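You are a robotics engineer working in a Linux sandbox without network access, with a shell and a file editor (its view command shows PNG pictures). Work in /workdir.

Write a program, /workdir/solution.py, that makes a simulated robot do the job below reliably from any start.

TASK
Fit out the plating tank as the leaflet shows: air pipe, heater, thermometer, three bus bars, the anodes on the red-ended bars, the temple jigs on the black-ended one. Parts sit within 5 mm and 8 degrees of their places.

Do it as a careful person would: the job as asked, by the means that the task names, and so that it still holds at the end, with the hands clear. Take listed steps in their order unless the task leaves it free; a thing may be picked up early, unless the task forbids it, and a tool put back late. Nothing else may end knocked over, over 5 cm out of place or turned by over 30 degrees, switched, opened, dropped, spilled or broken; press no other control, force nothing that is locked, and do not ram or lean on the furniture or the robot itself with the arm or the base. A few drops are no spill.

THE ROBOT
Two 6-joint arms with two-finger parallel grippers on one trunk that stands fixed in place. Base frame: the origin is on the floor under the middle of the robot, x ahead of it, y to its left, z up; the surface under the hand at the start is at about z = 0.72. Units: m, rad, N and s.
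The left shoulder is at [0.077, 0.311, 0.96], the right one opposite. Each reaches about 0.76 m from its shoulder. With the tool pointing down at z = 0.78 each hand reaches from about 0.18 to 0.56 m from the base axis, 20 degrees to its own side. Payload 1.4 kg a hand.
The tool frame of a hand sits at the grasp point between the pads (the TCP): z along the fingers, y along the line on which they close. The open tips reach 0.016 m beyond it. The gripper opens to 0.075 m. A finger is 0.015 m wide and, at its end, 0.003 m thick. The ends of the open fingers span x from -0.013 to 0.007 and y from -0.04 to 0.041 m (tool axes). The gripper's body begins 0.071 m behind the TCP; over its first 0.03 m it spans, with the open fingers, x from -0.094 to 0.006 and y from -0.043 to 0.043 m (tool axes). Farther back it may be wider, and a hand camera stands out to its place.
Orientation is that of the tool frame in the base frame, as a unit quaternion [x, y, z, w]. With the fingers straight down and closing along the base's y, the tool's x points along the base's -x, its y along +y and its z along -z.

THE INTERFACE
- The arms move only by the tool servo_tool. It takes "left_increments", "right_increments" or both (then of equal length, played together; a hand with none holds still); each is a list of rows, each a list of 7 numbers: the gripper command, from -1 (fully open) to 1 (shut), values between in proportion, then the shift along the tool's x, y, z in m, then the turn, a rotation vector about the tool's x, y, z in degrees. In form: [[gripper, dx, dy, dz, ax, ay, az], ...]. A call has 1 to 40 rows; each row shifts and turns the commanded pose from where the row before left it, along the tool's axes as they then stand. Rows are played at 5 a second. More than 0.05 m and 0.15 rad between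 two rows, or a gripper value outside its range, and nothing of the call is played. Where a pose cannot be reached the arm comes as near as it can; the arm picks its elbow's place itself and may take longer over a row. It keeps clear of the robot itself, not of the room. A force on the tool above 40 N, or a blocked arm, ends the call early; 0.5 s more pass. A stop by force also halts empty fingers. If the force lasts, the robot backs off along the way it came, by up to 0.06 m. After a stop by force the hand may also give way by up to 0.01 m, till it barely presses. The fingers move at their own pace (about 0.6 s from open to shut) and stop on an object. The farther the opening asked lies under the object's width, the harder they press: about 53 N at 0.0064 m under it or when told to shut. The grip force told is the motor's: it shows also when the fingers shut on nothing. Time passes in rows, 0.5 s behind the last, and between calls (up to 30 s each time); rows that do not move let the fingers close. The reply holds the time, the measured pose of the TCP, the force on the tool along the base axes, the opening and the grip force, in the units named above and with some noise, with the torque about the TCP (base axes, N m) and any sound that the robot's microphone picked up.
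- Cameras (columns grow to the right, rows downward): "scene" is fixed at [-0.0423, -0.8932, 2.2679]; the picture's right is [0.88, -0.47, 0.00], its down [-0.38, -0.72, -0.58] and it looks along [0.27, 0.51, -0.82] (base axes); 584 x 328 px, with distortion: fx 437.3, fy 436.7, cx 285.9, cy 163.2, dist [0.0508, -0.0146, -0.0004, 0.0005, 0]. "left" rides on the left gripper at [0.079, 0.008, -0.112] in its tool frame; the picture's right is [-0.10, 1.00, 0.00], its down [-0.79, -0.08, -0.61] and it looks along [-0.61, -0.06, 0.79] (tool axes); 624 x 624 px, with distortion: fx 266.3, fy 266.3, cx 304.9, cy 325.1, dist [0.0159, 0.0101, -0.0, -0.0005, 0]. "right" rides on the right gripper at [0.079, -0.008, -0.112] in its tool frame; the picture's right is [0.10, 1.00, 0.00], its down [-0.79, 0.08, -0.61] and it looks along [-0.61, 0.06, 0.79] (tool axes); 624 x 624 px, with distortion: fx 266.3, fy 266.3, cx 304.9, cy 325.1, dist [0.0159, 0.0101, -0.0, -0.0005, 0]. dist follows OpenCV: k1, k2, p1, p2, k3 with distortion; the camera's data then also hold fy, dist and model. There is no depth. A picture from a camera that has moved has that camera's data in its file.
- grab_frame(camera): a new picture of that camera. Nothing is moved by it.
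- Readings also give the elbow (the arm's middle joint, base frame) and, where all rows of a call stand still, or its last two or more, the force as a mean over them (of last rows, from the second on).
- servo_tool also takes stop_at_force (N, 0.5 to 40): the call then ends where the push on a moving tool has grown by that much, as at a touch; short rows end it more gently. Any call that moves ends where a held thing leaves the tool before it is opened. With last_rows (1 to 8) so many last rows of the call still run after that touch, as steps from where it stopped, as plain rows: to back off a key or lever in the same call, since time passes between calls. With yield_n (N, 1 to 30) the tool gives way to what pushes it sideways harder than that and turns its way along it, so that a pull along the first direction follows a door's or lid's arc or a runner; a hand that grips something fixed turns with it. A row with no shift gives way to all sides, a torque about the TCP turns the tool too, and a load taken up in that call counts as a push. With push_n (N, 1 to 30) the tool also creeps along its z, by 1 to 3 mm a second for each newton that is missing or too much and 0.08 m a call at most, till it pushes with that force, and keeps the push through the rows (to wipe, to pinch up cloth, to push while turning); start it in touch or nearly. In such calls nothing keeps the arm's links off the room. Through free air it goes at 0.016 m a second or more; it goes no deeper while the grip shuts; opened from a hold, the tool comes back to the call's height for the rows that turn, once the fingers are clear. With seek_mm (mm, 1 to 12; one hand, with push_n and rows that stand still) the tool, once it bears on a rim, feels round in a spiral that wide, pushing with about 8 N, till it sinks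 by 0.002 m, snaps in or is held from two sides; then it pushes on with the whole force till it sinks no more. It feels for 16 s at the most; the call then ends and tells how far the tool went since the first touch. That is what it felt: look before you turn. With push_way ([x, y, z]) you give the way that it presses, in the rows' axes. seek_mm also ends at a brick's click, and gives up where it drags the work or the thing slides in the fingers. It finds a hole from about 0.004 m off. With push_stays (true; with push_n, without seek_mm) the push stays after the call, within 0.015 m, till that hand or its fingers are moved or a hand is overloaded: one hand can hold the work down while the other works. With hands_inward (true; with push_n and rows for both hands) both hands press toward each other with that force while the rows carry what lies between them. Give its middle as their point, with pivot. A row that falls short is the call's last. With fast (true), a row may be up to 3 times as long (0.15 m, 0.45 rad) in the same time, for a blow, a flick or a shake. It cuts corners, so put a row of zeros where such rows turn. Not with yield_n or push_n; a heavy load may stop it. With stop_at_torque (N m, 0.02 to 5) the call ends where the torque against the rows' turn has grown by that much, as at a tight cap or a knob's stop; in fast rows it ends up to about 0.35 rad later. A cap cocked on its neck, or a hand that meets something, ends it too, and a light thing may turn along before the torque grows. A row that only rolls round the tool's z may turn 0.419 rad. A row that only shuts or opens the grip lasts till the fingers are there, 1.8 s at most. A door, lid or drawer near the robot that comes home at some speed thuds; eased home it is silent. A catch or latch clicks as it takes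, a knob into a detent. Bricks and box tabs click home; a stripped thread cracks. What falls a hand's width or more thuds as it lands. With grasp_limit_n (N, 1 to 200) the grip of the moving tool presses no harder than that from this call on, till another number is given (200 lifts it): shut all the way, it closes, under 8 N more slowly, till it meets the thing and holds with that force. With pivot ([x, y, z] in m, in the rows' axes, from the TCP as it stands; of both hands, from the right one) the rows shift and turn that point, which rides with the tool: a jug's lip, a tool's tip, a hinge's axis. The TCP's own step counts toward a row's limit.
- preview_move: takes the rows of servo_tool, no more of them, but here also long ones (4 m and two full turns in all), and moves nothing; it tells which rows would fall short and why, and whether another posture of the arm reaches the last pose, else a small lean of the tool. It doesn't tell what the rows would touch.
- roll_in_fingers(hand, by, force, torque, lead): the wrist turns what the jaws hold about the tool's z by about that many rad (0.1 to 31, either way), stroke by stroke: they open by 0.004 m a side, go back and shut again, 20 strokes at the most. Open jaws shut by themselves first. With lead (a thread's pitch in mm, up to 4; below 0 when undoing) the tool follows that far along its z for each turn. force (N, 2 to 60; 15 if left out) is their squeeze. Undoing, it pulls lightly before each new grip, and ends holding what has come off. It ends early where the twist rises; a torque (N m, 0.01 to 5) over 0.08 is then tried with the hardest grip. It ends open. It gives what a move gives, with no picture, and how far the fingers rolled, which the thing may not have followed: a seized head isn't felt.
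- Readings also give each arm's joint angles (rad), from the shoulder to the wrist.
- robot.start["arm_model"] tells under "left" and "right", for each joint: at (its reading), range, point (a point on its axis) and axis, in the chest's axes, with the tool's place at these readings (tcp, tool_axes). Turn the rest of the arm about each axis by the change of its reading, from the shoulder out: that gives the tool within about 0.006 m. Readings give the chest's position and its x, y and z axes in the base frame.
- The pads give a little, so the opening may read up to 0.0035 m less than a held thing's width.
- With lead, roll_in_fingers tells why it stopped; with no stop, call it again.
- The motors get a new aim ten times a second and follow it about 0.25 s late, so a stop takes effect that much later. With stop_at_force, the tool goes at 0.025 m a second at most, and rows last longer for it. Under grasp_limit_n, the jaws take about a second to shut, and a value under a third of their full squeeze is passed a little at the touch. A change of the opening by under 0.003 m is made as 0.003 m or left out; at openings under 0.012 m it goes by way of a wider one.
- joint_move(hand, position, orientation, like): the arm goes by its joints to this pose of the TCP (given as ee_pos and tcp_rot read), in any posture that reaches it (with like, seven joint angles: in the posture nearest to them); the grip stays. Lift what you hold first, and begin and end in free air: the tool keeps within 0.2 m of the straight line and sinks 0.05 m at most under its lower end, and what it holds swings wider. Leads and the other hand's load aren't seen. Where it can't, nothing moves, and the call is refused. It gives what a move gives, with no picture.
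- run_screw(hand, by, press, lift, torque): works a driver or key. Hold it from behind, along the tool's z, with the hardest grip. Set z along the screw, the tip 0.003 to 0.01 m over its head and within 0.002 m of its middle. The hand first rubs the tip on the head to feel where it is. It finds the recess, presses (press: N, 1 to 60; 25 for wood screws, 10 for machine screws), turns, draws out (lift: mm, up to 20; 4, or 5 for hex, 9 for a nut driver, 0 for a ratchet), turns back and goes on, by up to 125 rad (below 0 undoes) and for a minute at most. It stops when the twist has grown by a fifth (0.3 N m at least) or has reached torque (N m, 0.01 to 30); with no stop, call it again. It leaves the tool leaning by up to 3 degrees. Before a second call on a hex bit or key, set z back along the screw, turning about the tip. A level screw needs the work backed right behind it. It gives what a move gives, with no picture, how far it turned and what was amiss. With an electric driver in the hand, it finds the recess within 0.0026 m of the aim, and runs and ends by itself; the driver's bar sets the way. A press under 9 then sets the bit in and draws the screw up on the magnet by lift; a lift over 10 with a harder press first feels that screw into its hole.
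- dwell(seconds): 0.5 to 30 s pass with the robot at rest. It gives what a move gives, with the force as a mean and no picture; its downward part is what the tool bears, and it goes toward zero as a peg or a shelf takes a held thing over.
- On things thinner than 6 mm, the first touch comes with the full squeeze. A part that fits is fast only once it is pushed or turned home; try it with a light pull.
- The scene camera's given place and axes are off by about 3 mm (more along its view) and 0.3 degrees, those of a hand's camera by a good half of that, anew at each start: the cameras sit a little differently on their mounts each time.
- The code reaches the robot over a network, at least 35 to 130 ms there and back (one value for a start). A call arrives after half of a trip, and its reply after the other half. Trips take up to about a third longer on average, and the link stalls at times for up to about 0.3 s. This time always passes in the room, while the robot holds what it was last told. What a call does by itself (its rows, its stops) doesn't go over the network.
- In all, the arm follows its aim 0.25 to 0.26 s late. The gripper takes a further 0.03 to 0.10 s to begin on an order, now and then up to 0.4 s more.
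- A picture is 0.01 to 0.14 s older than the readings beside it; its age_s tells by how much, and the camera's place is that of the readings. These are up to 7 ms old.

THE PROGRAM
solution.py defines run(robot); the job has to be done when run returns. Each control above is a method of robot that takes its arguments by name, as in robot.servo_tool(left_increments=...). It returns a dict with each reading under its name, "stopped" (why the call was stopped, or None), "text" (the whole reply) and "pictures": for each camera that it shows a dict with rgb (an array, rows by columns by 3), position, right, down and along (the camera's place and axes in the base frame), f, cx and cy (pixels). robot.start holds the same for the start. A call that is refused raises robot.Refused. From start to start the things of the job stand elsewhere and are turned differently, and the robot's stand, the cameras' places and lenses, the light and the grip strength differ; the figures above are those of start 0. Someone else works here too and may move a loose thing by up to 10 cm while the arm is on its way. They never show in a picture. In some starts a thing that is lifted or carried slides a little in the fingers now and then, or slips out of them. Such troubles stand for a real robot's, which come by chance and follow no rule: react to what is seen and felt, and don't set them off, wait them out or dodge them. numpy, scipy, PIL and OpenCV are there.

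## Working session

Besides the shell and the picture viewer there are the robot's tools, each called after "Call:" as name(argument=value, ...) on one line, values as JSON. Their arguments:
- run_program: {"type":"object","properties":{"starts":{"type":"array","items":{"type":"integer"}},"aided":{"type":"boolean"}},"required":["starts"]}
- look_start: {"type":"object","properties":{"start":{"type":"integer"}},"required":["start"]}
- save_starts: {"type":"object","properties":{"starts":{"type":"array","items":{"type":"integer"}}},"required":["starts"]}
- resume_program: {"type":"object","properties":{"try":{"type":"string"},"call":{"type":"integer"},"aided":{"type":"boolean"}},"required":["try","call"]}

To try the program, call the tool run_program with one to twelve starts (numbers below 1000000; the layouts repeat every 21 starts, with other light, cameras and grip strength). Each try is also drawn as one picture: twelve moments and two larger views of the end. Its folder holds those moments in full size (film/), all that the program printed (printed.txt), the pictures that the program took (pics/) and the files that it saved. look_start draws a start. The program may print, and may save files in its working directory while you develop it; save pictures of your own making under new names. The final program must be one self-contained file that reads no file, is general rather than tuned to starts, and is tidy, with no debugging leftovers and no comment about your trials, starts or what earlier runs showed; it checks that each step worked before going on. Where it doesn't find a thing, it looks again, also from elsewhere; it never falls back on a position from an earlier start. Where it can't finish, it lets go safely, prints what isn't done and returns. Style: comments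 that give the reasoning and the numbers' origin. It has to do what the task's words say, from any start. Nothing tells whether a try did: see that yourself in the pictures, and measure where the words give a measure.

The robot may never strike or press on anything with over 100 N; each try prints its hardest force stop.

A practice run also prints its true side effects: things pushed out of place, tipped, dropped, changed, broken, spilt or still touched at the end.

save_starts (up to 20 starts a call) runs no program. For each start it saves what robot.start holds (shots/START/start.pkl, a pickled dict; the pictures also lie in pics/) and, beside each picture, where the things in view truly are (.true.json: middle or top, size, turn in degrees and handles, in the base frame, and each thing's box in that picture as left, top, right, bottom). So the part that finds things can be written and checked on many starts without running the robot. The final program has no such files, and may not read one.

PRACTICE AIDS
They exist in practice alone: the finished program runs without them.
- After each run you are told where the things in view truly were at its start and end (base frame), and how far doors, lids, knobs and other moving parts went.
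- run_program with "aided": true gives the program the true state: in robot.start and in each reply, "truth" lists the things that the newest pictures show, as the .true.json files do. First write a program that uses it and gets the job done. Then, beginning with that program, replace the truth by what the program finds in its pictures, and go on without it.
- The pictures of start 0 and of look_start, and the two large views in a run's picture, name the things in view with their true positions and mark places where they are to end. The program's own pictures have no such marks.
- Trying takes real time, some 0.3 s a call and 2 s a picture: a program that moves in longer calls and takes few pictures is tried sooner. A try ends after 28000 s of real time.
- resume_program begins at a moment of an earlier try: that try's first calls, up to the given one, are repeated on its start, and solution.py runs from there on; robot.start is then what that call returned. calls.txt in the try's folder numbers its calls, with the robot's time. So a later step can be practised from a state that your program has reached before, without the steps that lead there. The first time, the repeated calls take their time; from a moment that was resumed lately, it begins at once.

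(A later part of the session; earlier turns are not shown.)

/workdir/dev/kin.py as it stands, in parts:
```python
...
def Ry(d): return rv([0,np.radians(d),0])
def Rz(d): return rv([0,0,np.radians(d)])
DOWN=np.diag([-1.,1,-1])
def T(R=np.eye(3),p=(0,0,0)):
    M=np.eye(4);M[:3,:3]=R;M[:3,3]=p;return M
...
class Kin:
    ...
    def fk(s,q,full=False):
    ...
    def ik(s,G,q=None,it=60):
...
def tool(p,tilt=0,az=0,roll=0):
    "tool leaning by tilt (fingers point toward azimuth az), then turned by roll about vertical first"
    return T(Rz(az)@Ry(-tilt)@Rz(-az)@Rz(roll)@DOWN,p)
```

View /workdir/v/a.png

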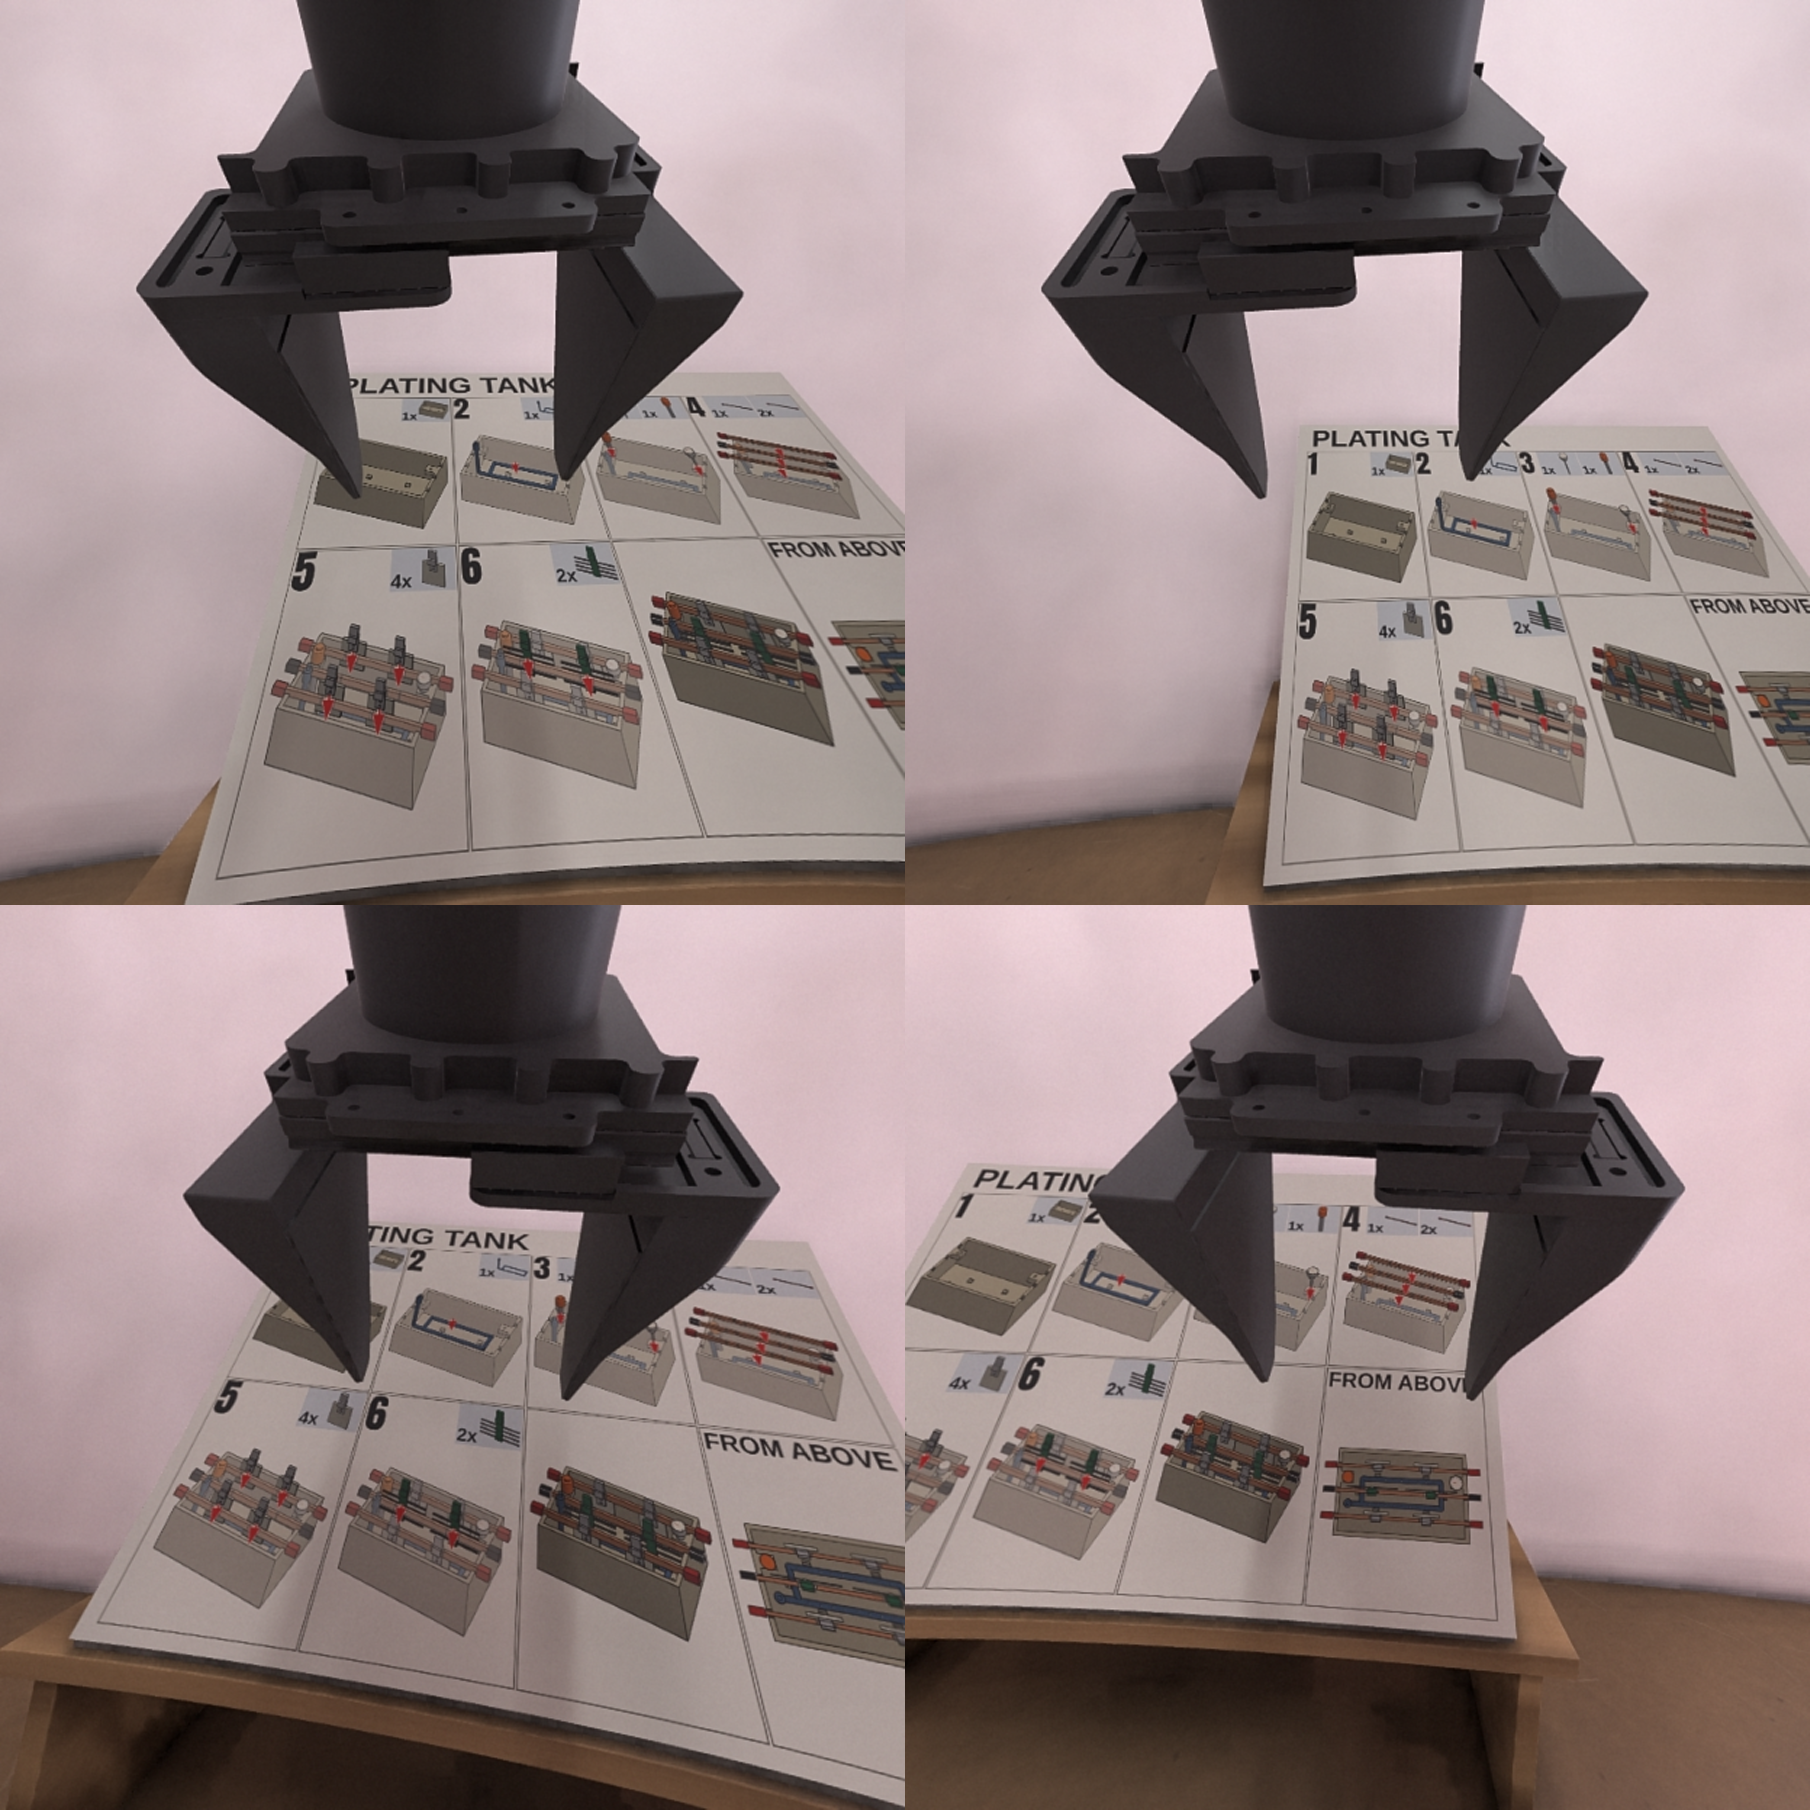

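```bash
cd /workdir; python3 -c "
import cv2,numpy as np
p='runs/004_start16/pics/'
g=lambda i:(255*(i/255.)**0.7).astype(np.uint8)
f=lambda n:cv2.resize(g(cv2.imread(p+n+'.png'))[:470][::-1,::-1],None,fx=1.5,fy=1.5,interpolation=cv2.INTER_CUBIC)
ims=[f(n) for n in ['006_right','009_right','013_right','015_right']]
cv2.imwrite('v/a.png',np.vstack([np.hstack(ims[:2]),np.hstack(ims[2:])]))
ims=[f(n) for n in ['017_right','022_left','024_left','027_left']]
cv2.imwrite('v/b.png',np.vstack([np.hstack(ims[:2]),np.hstack(ims[2:])]))
"
```

```text
(no output)
```

View /workdir/v/a.png

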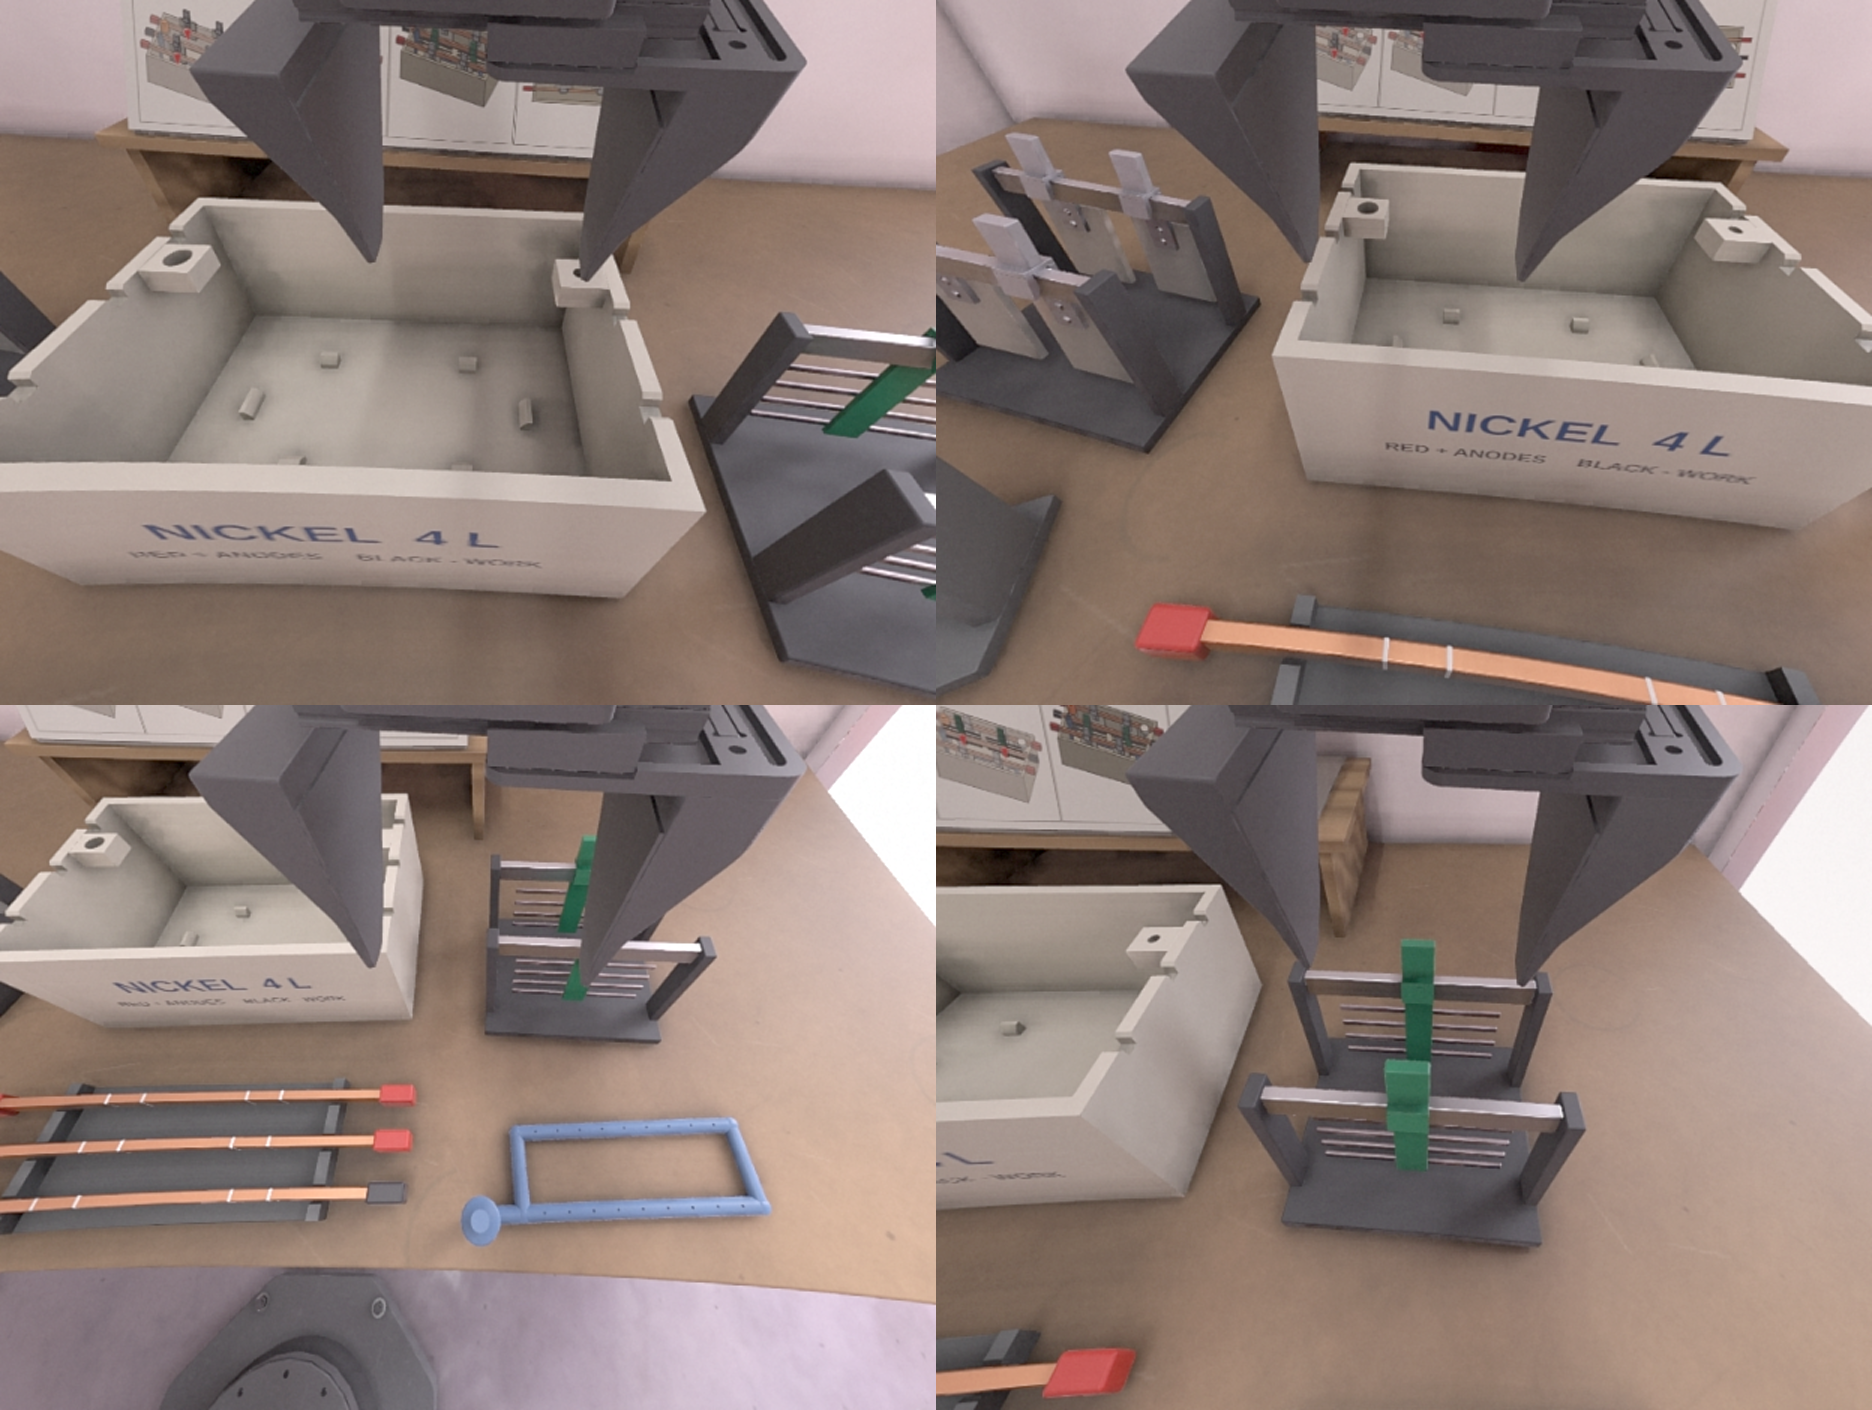

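View /workdir/v/b.png

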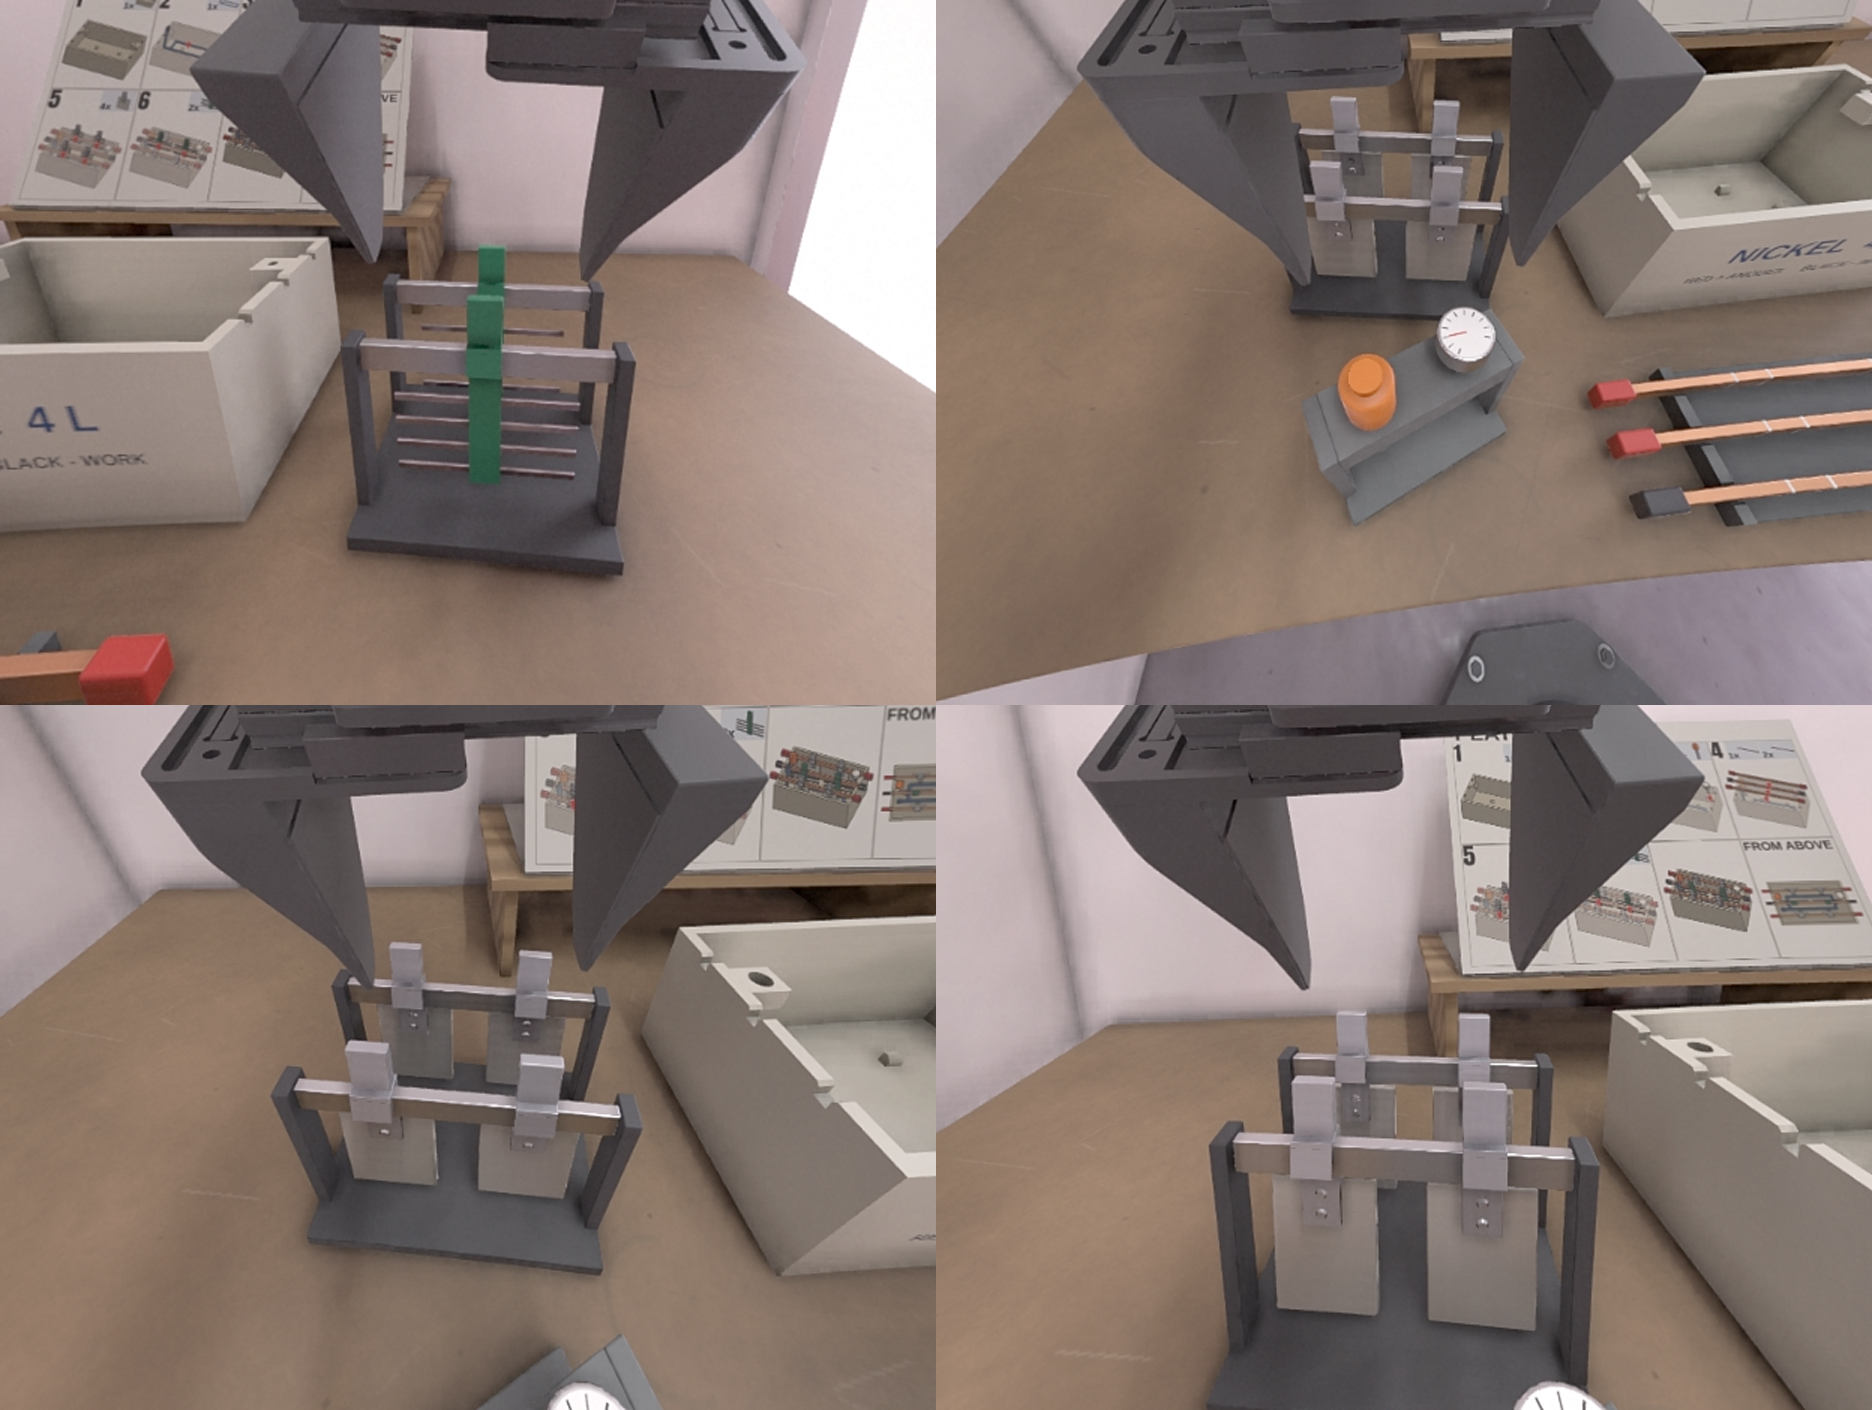

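```bash
cd /workdir; cat > dev/t2.py <<'E'
import pickle,sys;sys.path.insert(0,'dev')
from kin import *
np.set_printoptions(precision=4,suppress=True,linewidth=160)
st,log=pickle.load(open('runs/004_start16/log.pkl','rb'))
for tag,side,G,r,f in log:
    for t in f['truth']:
        if 'leaflet' in t['name']: print(tag,t);break
tag,side,G,r,f=log[0]
print(f['taken'],{k:v for k,v in f['pictures'][side].items() if k!='rgb'})
for tag,side,G,r,f in log:
    p=f['pictures'][side]
    C=T(np.array([p['right'],p['down'],p['along']]).T,p['position'])
    M=T(Rot.from_quat(r[side+'_tcp_rot']).as_matrix(),r[side+'_ee_pos'])
    X=np.linalg.inv(M)@C
    print(tag,X[:3,3],X[:3,:3].T.ravel(),p['age_s'])
E
python3 dev/t2.py
```

```text
leaf2 {'name': 'plating tank leaflet', 'centre': [0.791, -0.07, 0.973], 'size': [0.42, 0.193, 0.265], 'yaw': -90.0, 'tilt': 0, 'foot_top_z': [0.84, 1.105]}
leaf3 {'name': 'plating tank leaflet', 'centre': [0.791, -0.07, 0.973], 'size': [0.42, 0.193, 0.265], 'yaw': -90.0, 'tilt': 0, 'foot_top_z': [0.84, 1.105]}
tank1 {'name': 'plating tank leaflet', 'centre': [0.791, -0.07, 0.973], 'size': [0.42, 0.193, 0.265], 'yaw': -90.0, 'tilt': 0, 'foot_top_z': [0.84, 1.105]}
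leaf4 {'name': 'plating tank leaflet', 'centre': [0.791, -0.07, 0.973], 'size': [0.42, 0.193, 0.265], 'yaw': -90.0, 'tilt': 0, 'foot_top_z': [0.84, 1.105]}
leaf5 {'name': 'plating tank leaflet', 'centre': [0.791, -0.07, 0.973], 'size': [0.42, 0.193, 0.265], 'yaw': -90.0, 'tilt': 0, 'foot_top_z': [0.84, 1.105]}
 {'position': array([ 0.5203, -0.207 ,  1.0321]), 'right': array([-0.0614,  0.9964, -0.0589]), 'down': array([0.0521, 0.0622, 0.9967]), 'along': array([ 0.9967,  0.0581, -0.0558]), 'f': 266.3, 'cx': 304.9, 'cy': 325.1, 'fy': 266.3, 'dist': array([ 0.0159,  0.0101, -0.    , -0.0005,  0.    ]), 'model': 'radial', 'age_s': 0.101}
leaf2 [ 0.0776 -0.0089 -0.111 ] [ 0.1014  0.9949  0.0004 -0.7828  0.0801 -0.6171 -0.6139  0.0622  0.7869] 0.101
leaf3 [ 0.0784 -0.0078 -0.1107] [ 0.0911  0.9957  0.018  -0.7824  0.0828 -0.6173 -0.6162  0.0422  0.7864] 0.102
tank1 [ 0.0799 -0.0075 -0.1128] [ 0.0945  0.9956 -0.0078 -0.7917  0.0705 -0.6068 -0.6035  0.0635  0.7949] 0.097
tank2 [ 0.0784 -0.0067 -0.1113] [ 0.0867  0.9963  0.0074 -0.7842  0.0728 -0.6163 -0.6144  0.0476  0.7875] 0.109
tank3 [ 0.08   -0.0095 -0.114 ] [ 0.1018  0.9948 -0.0078 -0.7942  0.0766 -0.6028 -0.5991  0.0676  0.7977] 0.103
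pipe0 [ 0.0791 -0.0102 -0.1126] [ 0.1094  0.994  -0.0014 -0.7882  0.0858 -0.6095 -0.6056  0.0678  0.7928] 0.125
jig0 [ 0.0768 -0.0093 -0.1107] [ 0.1035  0.9947 -0.001  -0.7778  0.0803 -0.6234 -0.62    0.0654  0.7819] 0.099
jig1 [ 0.0769 -0.0089 -0.1102] [ 0.1001  0.995   0.001  -0.7759  0.0787 -0.6259 -0.6229  0.0619  0.7799] 0.102
park [ 0.0826 -0.0074 -0.1163] [ 0.0991  0.9951 -0.0111 -0.8056  0.0738 -0.5878 -0.5841  0.0672  0.8089] 0.127
heat0 [ 0.0786  0.0058 -0.1118] [-0.0841  0.9965 -0.0003 -0.7861 -0.0665 -0.6146 -0.6124 -0.0514  0.7889] 0.107
an0 [ 0.0783  0.0079 -0.1108] [-0.0992  0.995  -0.0046 -0.7821 -0.0808 -0.6179 -0.6152 -0.0577  0.7863] 0.092
an1 [ 0.0763  0.0077 -0.1097] [-0.0961  0.9954  0.0007 -0.7753 -0.0743 -0.6272 -0.6242 -0.0609  0.7789] 0.097
leaf4 [ 0.079   0.0085 -0.1133] [-0.0982  0.9952 -0.0031 -0.7897 -0.0799 -0.6084 -0.6056 -0.0573  0.7937] 0.107
leaf5 [ 0.0736  0.006  -0.1105] [-0.0872  0.9962 -0.0015 -0.7692 -0.0684 -0.6353 -0.633  -0.0543  0.7723] 0.125
```

```bash
cd /workdir; cat > dev/explore2.py <<'E'
import pickle,time
def run(robot):
    np.set_printoptions(precision=4,suppress=True,linewidth=160)
    log=[]
    K={s:Kin(robot.start,s) for s in ['left','right']}
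    def go(side,G,tag=None):
        q,e=K[side].ik(G)
        if e>1e-3: print(tag,'no ik',e); return
        try:
            r=robot.joint_move(hand=side,position=G[:3,3].tolist(),orientation=Rot.from_matrix(G[:3,:3]).as_quat().tolist())
        except robot.Refused as x:
            print(tag,'refused',x);return
        if r['stopped']:print(tag,r['stopped'])
        if tag is None:return
        r=robot.dwell(seconds=1.0)
        f=robot.grab_frame(camera=side)
        log.append((tag,side,G,r,f))
    for side,G,tag in PLAN: go(side,G,tag)
    pickle.dump((robot.start,log),open('log.pkl','wb'))
R='right';L='left'
def leaf(y,v,off,tilt):
    return tool(np.array([0.695,y,0.84])+v*np.array([0.574,0,0.819])+off*np.array([-0.819,0,0.574]),tilt)
def look(cam,target,roll=0,ang=15):
    "tool pose putting the camera at cam with the target ang deg forward of tool z"
    d=np.array(target,float)-cam;d/=np.linalg.norm(d)
    az=np.degrees(np.arctan2(d[1],d[0])) if np.hypot(*d[:2])>1e-6 else 0
    el=np.degrees(np.arccos(-d[2]))
    Rm=Rz(az)@Ry(-el)@DOWN@Rz(roll)@Ry(ang)
    return T(Rm,np.array(cam)-Rm@np.array([0.079,0,-0.112]))
PLAN=[(R,tool((0.5,-0.2,1.02),40),None),
(R,leaf(-0.22,0.15,0.04,55),'lf0'),(R,leaf(-0.22,0.165,0.038,68),'lf1'),(R,leaf(-0.225,0.175,0.038,75),'lf2'),(R,leaf(-0.215,0.16,0.036,72),'lf3'),
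(R,leaf(-0.12,0.17,0.038,70),'lf4'),(R,leaf(-0.02,0.17,0.038,70),'lf5'),
(R,tool((0.5,-0.1,1.02),40),None),
(R,look(np.array([0.50,-0.10,1.0]),(0.54,-0.1,0.78),0,0),'tk0'),
(R,look(np.array([0.42,-0.10,1.0]),(0.54,-0.1,0.78)),'tk1'),
(R,look(np.array([0.45,-0.25,0.98]),(0.54,-0.1,0.78)),'tk2'),
(R,look(np.array([0.48,-0.18,0.93]),(0.55,0.03,0.83)),'tk3'),
(R,look(np.array([0.50,-0.10,0.90]),(0.54,0.03,0.83)),'tk4'),
(R,tool((0.45,-0.2,1.0),20),None),
(R,look(np.array([0.47,-0.20,0.95]),(0.55,-0.23,0.83)),'tk5'),
(R,tool((0.35,-0.1,0.95),0),None),
(R,look(np.array([0.30,-0.09,0.95]),(0.36,-0.09,0.74)),'br0'),
(R,look(np.array([0.24,-0.15,0.86]),(0.36,-0.19,0.74)),'br1'),
(R,tool((0.35,-0.2,0.95),0),None),
(R,look(np.array([0.30,-0.38,1.02]),(0.36,-0.39,0.74)),'pp0'),
(R,look(np.array([0.18,-0.36,0.95]),(0.35,-0.36,0.8)),'pp1'),
(R,look(np.array([0.33,-0.58,0.95]),(0.35,-0.36,0.8)),'pp2'),
(R,tool((0.4,-0.45,1.0),10),None),
(R,look(np.array([0.46,-0.56,0.91]),(0.475,-0.38,0.83),0,8),'jg0'),
(R,look(np.array([0.42,-0.52,0.92]),(0.475,-0.38,0.83),0,8),'jg1'),
(R,tool((0.4,-0.45,1.0),10),None),
(R,look(np.array([0.44,-0.38,1.0]),(0.5,-0.38,0.83)),'jg2'),
(R,look(np.array([0.36,-0.38,0.94]),(0.5,-0.38,0.83)),'jg3'),
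(R,tool((0.3,-0.40,1.0),0),None),
(L,tool((0.5,0.1,1.02),40),None),
(L,leaf(0.08,0.17,0.038,70),'lf6'),
(L,tool((0.5,0.1,1.02),40),None),
(L,look(np.array([0.45,0.06,0.98]),(0.54,-0.1,0.78)),'tk6'),
(L,look(np.array([0.44,0.20,1.0]),(0.52,0.2,0.83)),'an0'),
(L,look(np.array([0.36,0.22,0.93]),(0.52,0.2,0.83)),'an1'),
(L,tool((0.45,0.32,1.0),10),None),
(L,look(np.array([0.50,0.40,0.91]),(0.496,0.24,0.83),0,8),'an2'),
(L,look(np.array([0.45,0.37,0.91]),(0.496,0.24,0.83),0,8),'an3'),
(L,look(np.array([0.53,0.39,0.92]),(0.52,0.24,0.83),0,8),'an4'),
(L,tool((0.4,0.32,1.0),10),None),
(L,look(np.array([0.33,0.20,1.0]),(0.38,0.2,0.83)),'ht0'),
(L,look(np.array([0.22,0.16,0.91]),(0.38,0.2,0.80)),'ht1'),
(L,look(np.array([0.24,0.28,0.91]),(0.38,0.2,0.80)),'ht2'),
(L,tool((0.3,0.4,1.0),0),None),
]
E
cat dev/kin.py dev/explore2.py > solution.py; python3 -c "
import pickle
from solution import *
np.set_printoptions(precision=3,suppress=True,linewidth=160)
st=pickle.load(open('shots/16/start.pkl','rb'))
K={s:Kin(st,s) for s in ['left','right']}
for s,G,t in PLAN:
    q,e=K[s].ik(G)
    print(t,G[:3,3],q,round(e,4))
"
```

```text
None [ 0.5  -0.2   1.02] [0.267 0.238 1.506 0.717 1.741 0.206] 0.0
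lf0 [ 0.748 -0.22   0.986] [0.138 1.296 0.035 0.831 1.682 0.077] 0.0227
lf1 [ 0.759 -0.22   0.997] [0.142 1.048 0.618 0.292 1.702 0.053] 0.0
lf2 [ 0.764 -0.225  1.005] [0.135 0.963 0.85  0.022 1.701 0.035] 0.0
lf3 [ 0.757 -0.215  0.992] [0.153 0.965 0.854 0.07  1.716 0.048] 0.0
lf4 [ 0.761 -0.12   1.001] [0.311 1.158 0.436 0.33  1.86  0.107] 0.0099
lf5 [ 0.761 -0.02   1.001] [0.462 1.379 0.035 0.503 1.993 0.156] 0.0433
None [ 0.5  -0.1   1.02] [0.499 0.405 1.275 0.826 1.884 0.396] 0.0
tk0 [ 0.598 -0.1    0.904] [0.348 1.331 0.044 1.535 1.631 0.343] 0.0587
tk1 [ 0.523 -0.1    0.91 ] [0.405 1.033 0.542 1.347 1.664 0.395] 0.0
tk2 [ 0.512 -0.147  0.914] [ 0.279  0.631  1.261  0.905  1.265 -0.698] 0.0
tk3 [ 0.523 -0.05   0.92 ] [ 0.344  0.598  1.45   0.448  0.916 -0.68 ] 0.0
tk4 [0.54  0.03  0.883] [ 0.489  0.856  1.142  0.481  1.021 -0.59 ] 0.0
None [ 0.45 -0.2   1.  ] [0.261 0.362 1.312 1.13  1.659 0.246] 0.0
tk5 [ 0.576 -0.24   0.873] [0.132 0.916 0.919 0.988 1.736 0.464] 0.0
None [ 0.35 -0.1   0.95] [0.54  0.46  1.374 1.307 1.571 0.539] 0.0
br0 [ 0.381 -0.09   0.839] [0.526 0.658 1.51  0.959 1.579 0.525] 0.0
br1 [ 0.359 -0.19   0.806] [0.462 0.212 2.39  0.13  1.949 0.704] 0.0
None [ 0.35 -0.2   0.95] [0.291 0.298 1.599 1.244 1.571 0.291] 0.0
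pp0 [ 0.373 -0.392  0.904] [-0.269  0.451  1.58   1.158  1.576 -0.104] 0.0
pp1 [ 0.308 -0.36   0.9  ] [-0.301 -0.377  2.508  0.445  1.406 -0.254] 0.0
pp2 [ 0.342 -0.448  0.917] [-0.677  0.471  1.564  1.536  0.994 -2.059] 0.0453
None [ 0.4  -0.45  1.  ] [-0.4    0.407  1.235  1.338  1.503 -0.394] 0.0
jg0 [ 0.471 -0.424  0.918] [-0.555  1.171  0.306  1.536  0.643 -2.059] 0.1779
jg1 [ 0.47  -0.393  0.911] [-0.465  0.642  1.359  1.253  0.684 -1.715] 0.0
None [ 0.4  -0.45  1.  ] [-0.4    0.407  1.235  1.338  1.503 -0.394] 0.0
jg2 [ 0.527 -0.38   0.894] [-0.159  1.08   0.518  1.467  1.559 -0.158] 0.0
jg3 [ 0.49  -0.38   0.898] [-0.215  0.298  1.9    0.312  1.443 -0.173] 0.0
None [ 0.3 -0.4  1. ] [-0.338  0.113  1.626  1.403  1.571 -0.338] 0.0
None [0.5  0.1  1.02] [0.499 0.404 1.277 0.826 1.883 0.396] 0.0
lf6 [0.761 0.08  1.001] [0.373 1.363 0.035 0.526 1.916 0.128] 0.0222
None [0.5  0.1  1.02] [0.499 0.404 1.277 0.826 1.883 0.396] 0.0
tk6 [ 0.51  -0.046  0.917] [ 0.628  1.19   0.24   1.264  1.377 -0.386] 0.0012
an0 [0.538 0.2   0.904] [0.2   0.985 0.657 1.325 1.606 0.198] 0.0
an1 [0.493 0.203 0.902] [0.241 0.245 2.008 0.138 1.65  0.085] 0.0
None [0.45 0.32 1.  ] [-0.05   0.494  1.108  1.365  1.562 -0.049] 0.0
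an2 [0.497 0.263 0.912] [-0.17   0.829  1.08   1.506  0.63  -1.904] 0.0
an3 [0.496 0.241 0.903] [-0.097  0.483  1.66   0.699  0.702 -1.188] 0.0
an4 [0.521 0.254 0.911] [-0.118  0.952  0.821  1.536  0.7   -1.858] 0.016
None [0.4  0.32 1.  ] [-0.057  0.275  1.414  1.278  1.561 -0.055] 0.0
ht0 [0.412 0.2   0.89 ] [0.25  0.542 1.487 1.089 1.577 0.25 ] 0.0
ht1 [0.349 0.192 0.878] [ 0.531 -0.105  2.446  0.241  2.051  0.636] 0.0
ht2 [0.355 0.214 0.877] [ 0.208 -0.18   2.536  0.099  1.37  -0.239] 0.0
None [0.3 0.4 1. ] [-0.339  0.112  1.627  1.403  1.571 -0.339] 0.0
```

```bash
cd /workdir; python3 - <<'E'
s=open('dev/explore2.py').read()
s=s.replace("if e>1e-3: print(tag,'no ik',e); return","if e>0.06: print(tag,'no ik',e); return\n        if e>1e-3: G=K[side].fk(np.clip(q,K[side].rng[:,0]+0.03,K[side].rng[:,1]-0.03))")
s=s.replace("leaf(-0.22,0.15,0.04,55)","leaf(-0.22,0.14,0.05,60)").replace("leaf(-0.12,0.17,0.038,70)","leaf(-0.12,0.17,0.045,74)").replace("leaf(-0.02,0.17,0.038,70)","leaf(-0.02,0.16,0.06,78)").replace("leaf(0.08,0.17,0.038,70)","leaf(0.08,0.17,0.05,78)")
s=s.replace("(R,look(np.array([0.46,-0.56,0.91]),(0.475,-0.38,0.83),0,8),'jg0'),","(R,look(np.array([0.44,-0.535,0.91]),(0.475,-0.38,0.83),0,8),'jg0'),")
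s=s.replace("(R,look(np.array([0.44,-0.38,1.0])","(R,tool((0.45,-0.30,1.0),10),None),(R,look(np.array([0.46,-0.21,0.92]),(0.475,-0.38,0.83),0,8),'jg4'),(R,tool((0.45,-0.30,1.0),10),None),\n(R,look(np.array([0.44,-0.38,1.0])")
open('dev/explore2.py','w').write(s)
E
cat dev/kin.py dev/explore2.py > solution.py; python3 -c "
import pickle
from solution import *
np.set_printoptions(precision=3,suppress=True,linewidth=160)
st=pickle.load(open('shots/16/start.pkl','rb'))
K={s:Kin(st,s) for s in ['left','right']}
for s,G,t in PLAN:
    q,e=K[s].ik(G)
    if e>1e-3:print(t,G[:3,3],K[s].fk(q)[:3,3],q,round(e,4))
"
```

```text
lf5 [ 0.738 -0.02   1.005] [ 0.734 -0.022  1.004] [0.49  1.346 0.147 0.303 2.045 0.107] 0.005
tk0 [ 0.598 -0.1    0.904] [ 0.547 -0.118  0.885] [0.348 1.331 0.044 1.535 1.631 0.343] 0.0587
pp2 [ 0.342 -0.448  0.917] [ 0.335 -0.447  0.917] [-0.677  0.471  1.564  1.536  0.994 -2.059] 0.0453
jg0 [ 0.47  -0.401  0.911] [ 0.482 -0.408  0.908] [-0.498  0.834  1.079  1.536  0.659 -2.032] 0.0194
tk6 [ 0.51  -0.046  0.917] [ 0.509 -0.046  0.917] [ 0.628  1.19   0.24   1.264  1.377 -0.386] 0.0012
an4 [0.521 0.254 0.911] [0.532 0.255 0.91 ] [-0.118  0.952  0.821  1.536  0.7   -1.858] 0.016
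```

Call:
run_program(starts=[16], aided=true)

```text
start 16: the program ran to its end; ended at 113 s after 111 calls; force stops 0; side effects: none; picture: runs/005_start16/film.png
truly, at the start (base frame, m): plating tank middle [0.541, -0.099, 0.779], turned -88.0 degrees; air pipe middle [0.354, -0.392, 0.797], turned -86.0 degrees; rod heater middle [0.373, 0.219, 0.799], turned -68.0 degrees; stem thermometer middle [0.391, 0.172, 0.795], turned -68.0 degrees; red-ended bus bar middle [0.362, -0.09, 0.74], turned -88.0 degrees; black-ended bus bar middle [0.332, -0.091, 0.74], turned -88.0 degrees; red-ended bus bar middle [0.392, -0.089, 0.74], turned -88.0 degrees; nickel anode middle [0.496, 0.24, 0.805], turned -98.0 degrees; nickel anode middle [0.486, 0.167, 0.805], turned -98.0 degrees; nickel anode middle [0.566, 0.231, 0.805], turned -98.0 degrees; nickel anode middle [0.555, 0.157, 0.805], turned -98.0 degrees; temple jig middle [0.473, -0.376, 0.805], turned -92.0 degrees; temple jig middle [0.543, -0.378, 0.805], turned -92.0 degrees; bar rest middle [0.362, -0.09, 0.729], turned -88.0 degrees; heater holder middle [0.382, 0.196, 0.772], turned -68.0 degrees; jig stand middle [0.508, -0.377, 0.78], turned -92.0 degrees
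truly, at the end (base frame, m): plating tank middle [0.541, -0.099, 0.779], turned -88.0 degrees; air pipe middle [0.354, -0.392, 0.797], turned -86.0 degrees; rod heater middle [0.373, 0.219, 0.799], turned -68.0 degrees; stem thermometer middle [0.391, 0.172, 0.795], turned -68.0 degrees; red-ended bus bar middle [0.362, -0.09, 0.74], turned -88.0 degrees; black-ended bus bar middle [0.332, -0.091, 0.74], turned -88.0 degrees; red-ended bus bar middle [0.392, -0.089, 0.74], turned -88.0 degrees; nickel anode middle [0.496, 0.24, 0.805], turned -98.0 degrees; nickel anode middle [0.486, 0.167, 0.805], turned -98.0 degrees; nickel anode middle [0.566, 0.231, 0.805], turned -98.0 degrees; nickel anode middle [0.555, 0.157, 0.805], turned -98.0 degrees; temple jig middle [0.473, -0.376, 0.805], turned -92.0 degrees; temple jig middle [0.543, -0.378, 0.805], turned -92.0 degrees; heater holder middle [0.382, 0.196, 0.772], turned -68.0 degrees; jig stand middle [0.508, -0.377, 0.78], turned -92.0 degrees; anode stand middle [0.526, 0.199, 0.78], turned -98.0 degrees
```

```bash
cd /workdir; cat runs/005_start16/printed.txt; mkdir -p m; cat > dev/t3.py <<'E'
import pickle,sys,cv2;sys.path.insert(0,'dev')
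from kin import *
np.set_printoptions(precision=4,suppress=True,linewidth=160)
st,log=pickle.load(open('runs/005_start16/log.pkl','rb'))
for tag,side,G,r,f in log:
    p=f['pictures'][side]
    cv2.imwrite(f'm/{tag}.png',p['rgb'][...,::-1])
    C=T(np.array([p['right'],p['down'],p['along']]).T,p['position'])
    M=T(Rot.from_quat(r[side+'_tcp_rot']).as_matrix(),r[side+'_ee_pos'])
    X=np.linalg.inv(M)@C
    E=np.linalg.inv(G)@M
    if tag in('lf0','tk1','br0','an0','ht0','ht2'):print(tag,X[:3,3],X[:3,:3].T.ravel(),'err',(M-G)[:3,3],np.degrees(Rot.from_matrix(E[:3,:3]).as_rotvec()))
ims=[cv2.resize((255*(cv2.imread(f'm/{n}.png')[:330][::-1,::-1]/255.)**0.7).astype(np.uint8),None,fx=1,fy=1) for n in ['lf0','lf1','lf2','lf3','lf4','lf5']]
cv2.imwrite('v/a.png',np.vstack([np.hstack(ims[:3]),np.hstack(ims[3:])]))
E
python3 dev/t3.py
```

```text
lf0 [ 0.0785 -0.008  -0.1122] [ 0.0958  0.9955  0.0008 -0.7877  0.0764 -0.6112 -0.6085  0.0579  0.7915] err [ 0.001  -0.0008  0.0038] [ 0.3438 -0.6696  0.5955]
tk1 [ 0.0785 -0.0079 -0.1123] [ 0.0963  0.9954  0.0002 -0.7868  0.0762 -0.6125 -0.6097  0.0589  0.7904] err [0.0007 0.0014 0.0026] [-0.6366 -0.2844 -0.5008]
br0 [ 0.0786 -0.008  -0.1123] [ 0.0965  0.9953 -0.0009 -0.7869  0.0758 -0.6123 -0.6095  0.0598  0.7905] err [-0.0005  0.0007  0.0012] [0.     0.1433 0.    ]
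an0 [ 0.0788  0.0083 -0.1122] [-0.0986  0.9951 -0.0007 -0.7865 -0.0783 -0.6126 -0.6097 -0.0598  0.7903] err [ 0.0009 -0.001   0.0007] [ 0.4972 -0.3537  0.4157]
ht0 [ 0.079   0.0084 -0.1119] [-0.0978  0.9952 -0.0005 -0.786  -0.0775 -0.6134 -0.6105 -0.0595  0.7898] err [-0.0013 -0.001   0.0024] [0.3479 0.1291 0.3396]
ht2 [ 0.0791  0.0083 -0.1125] [-0.099   0.9951  0.0006 -0.7879 -0.0781 -0.6109 -0.6077 -0.0609  0.7917] err [-0.0016  0.0015 -0.0013] [-0.3292  0.5482 -0.5156]
```

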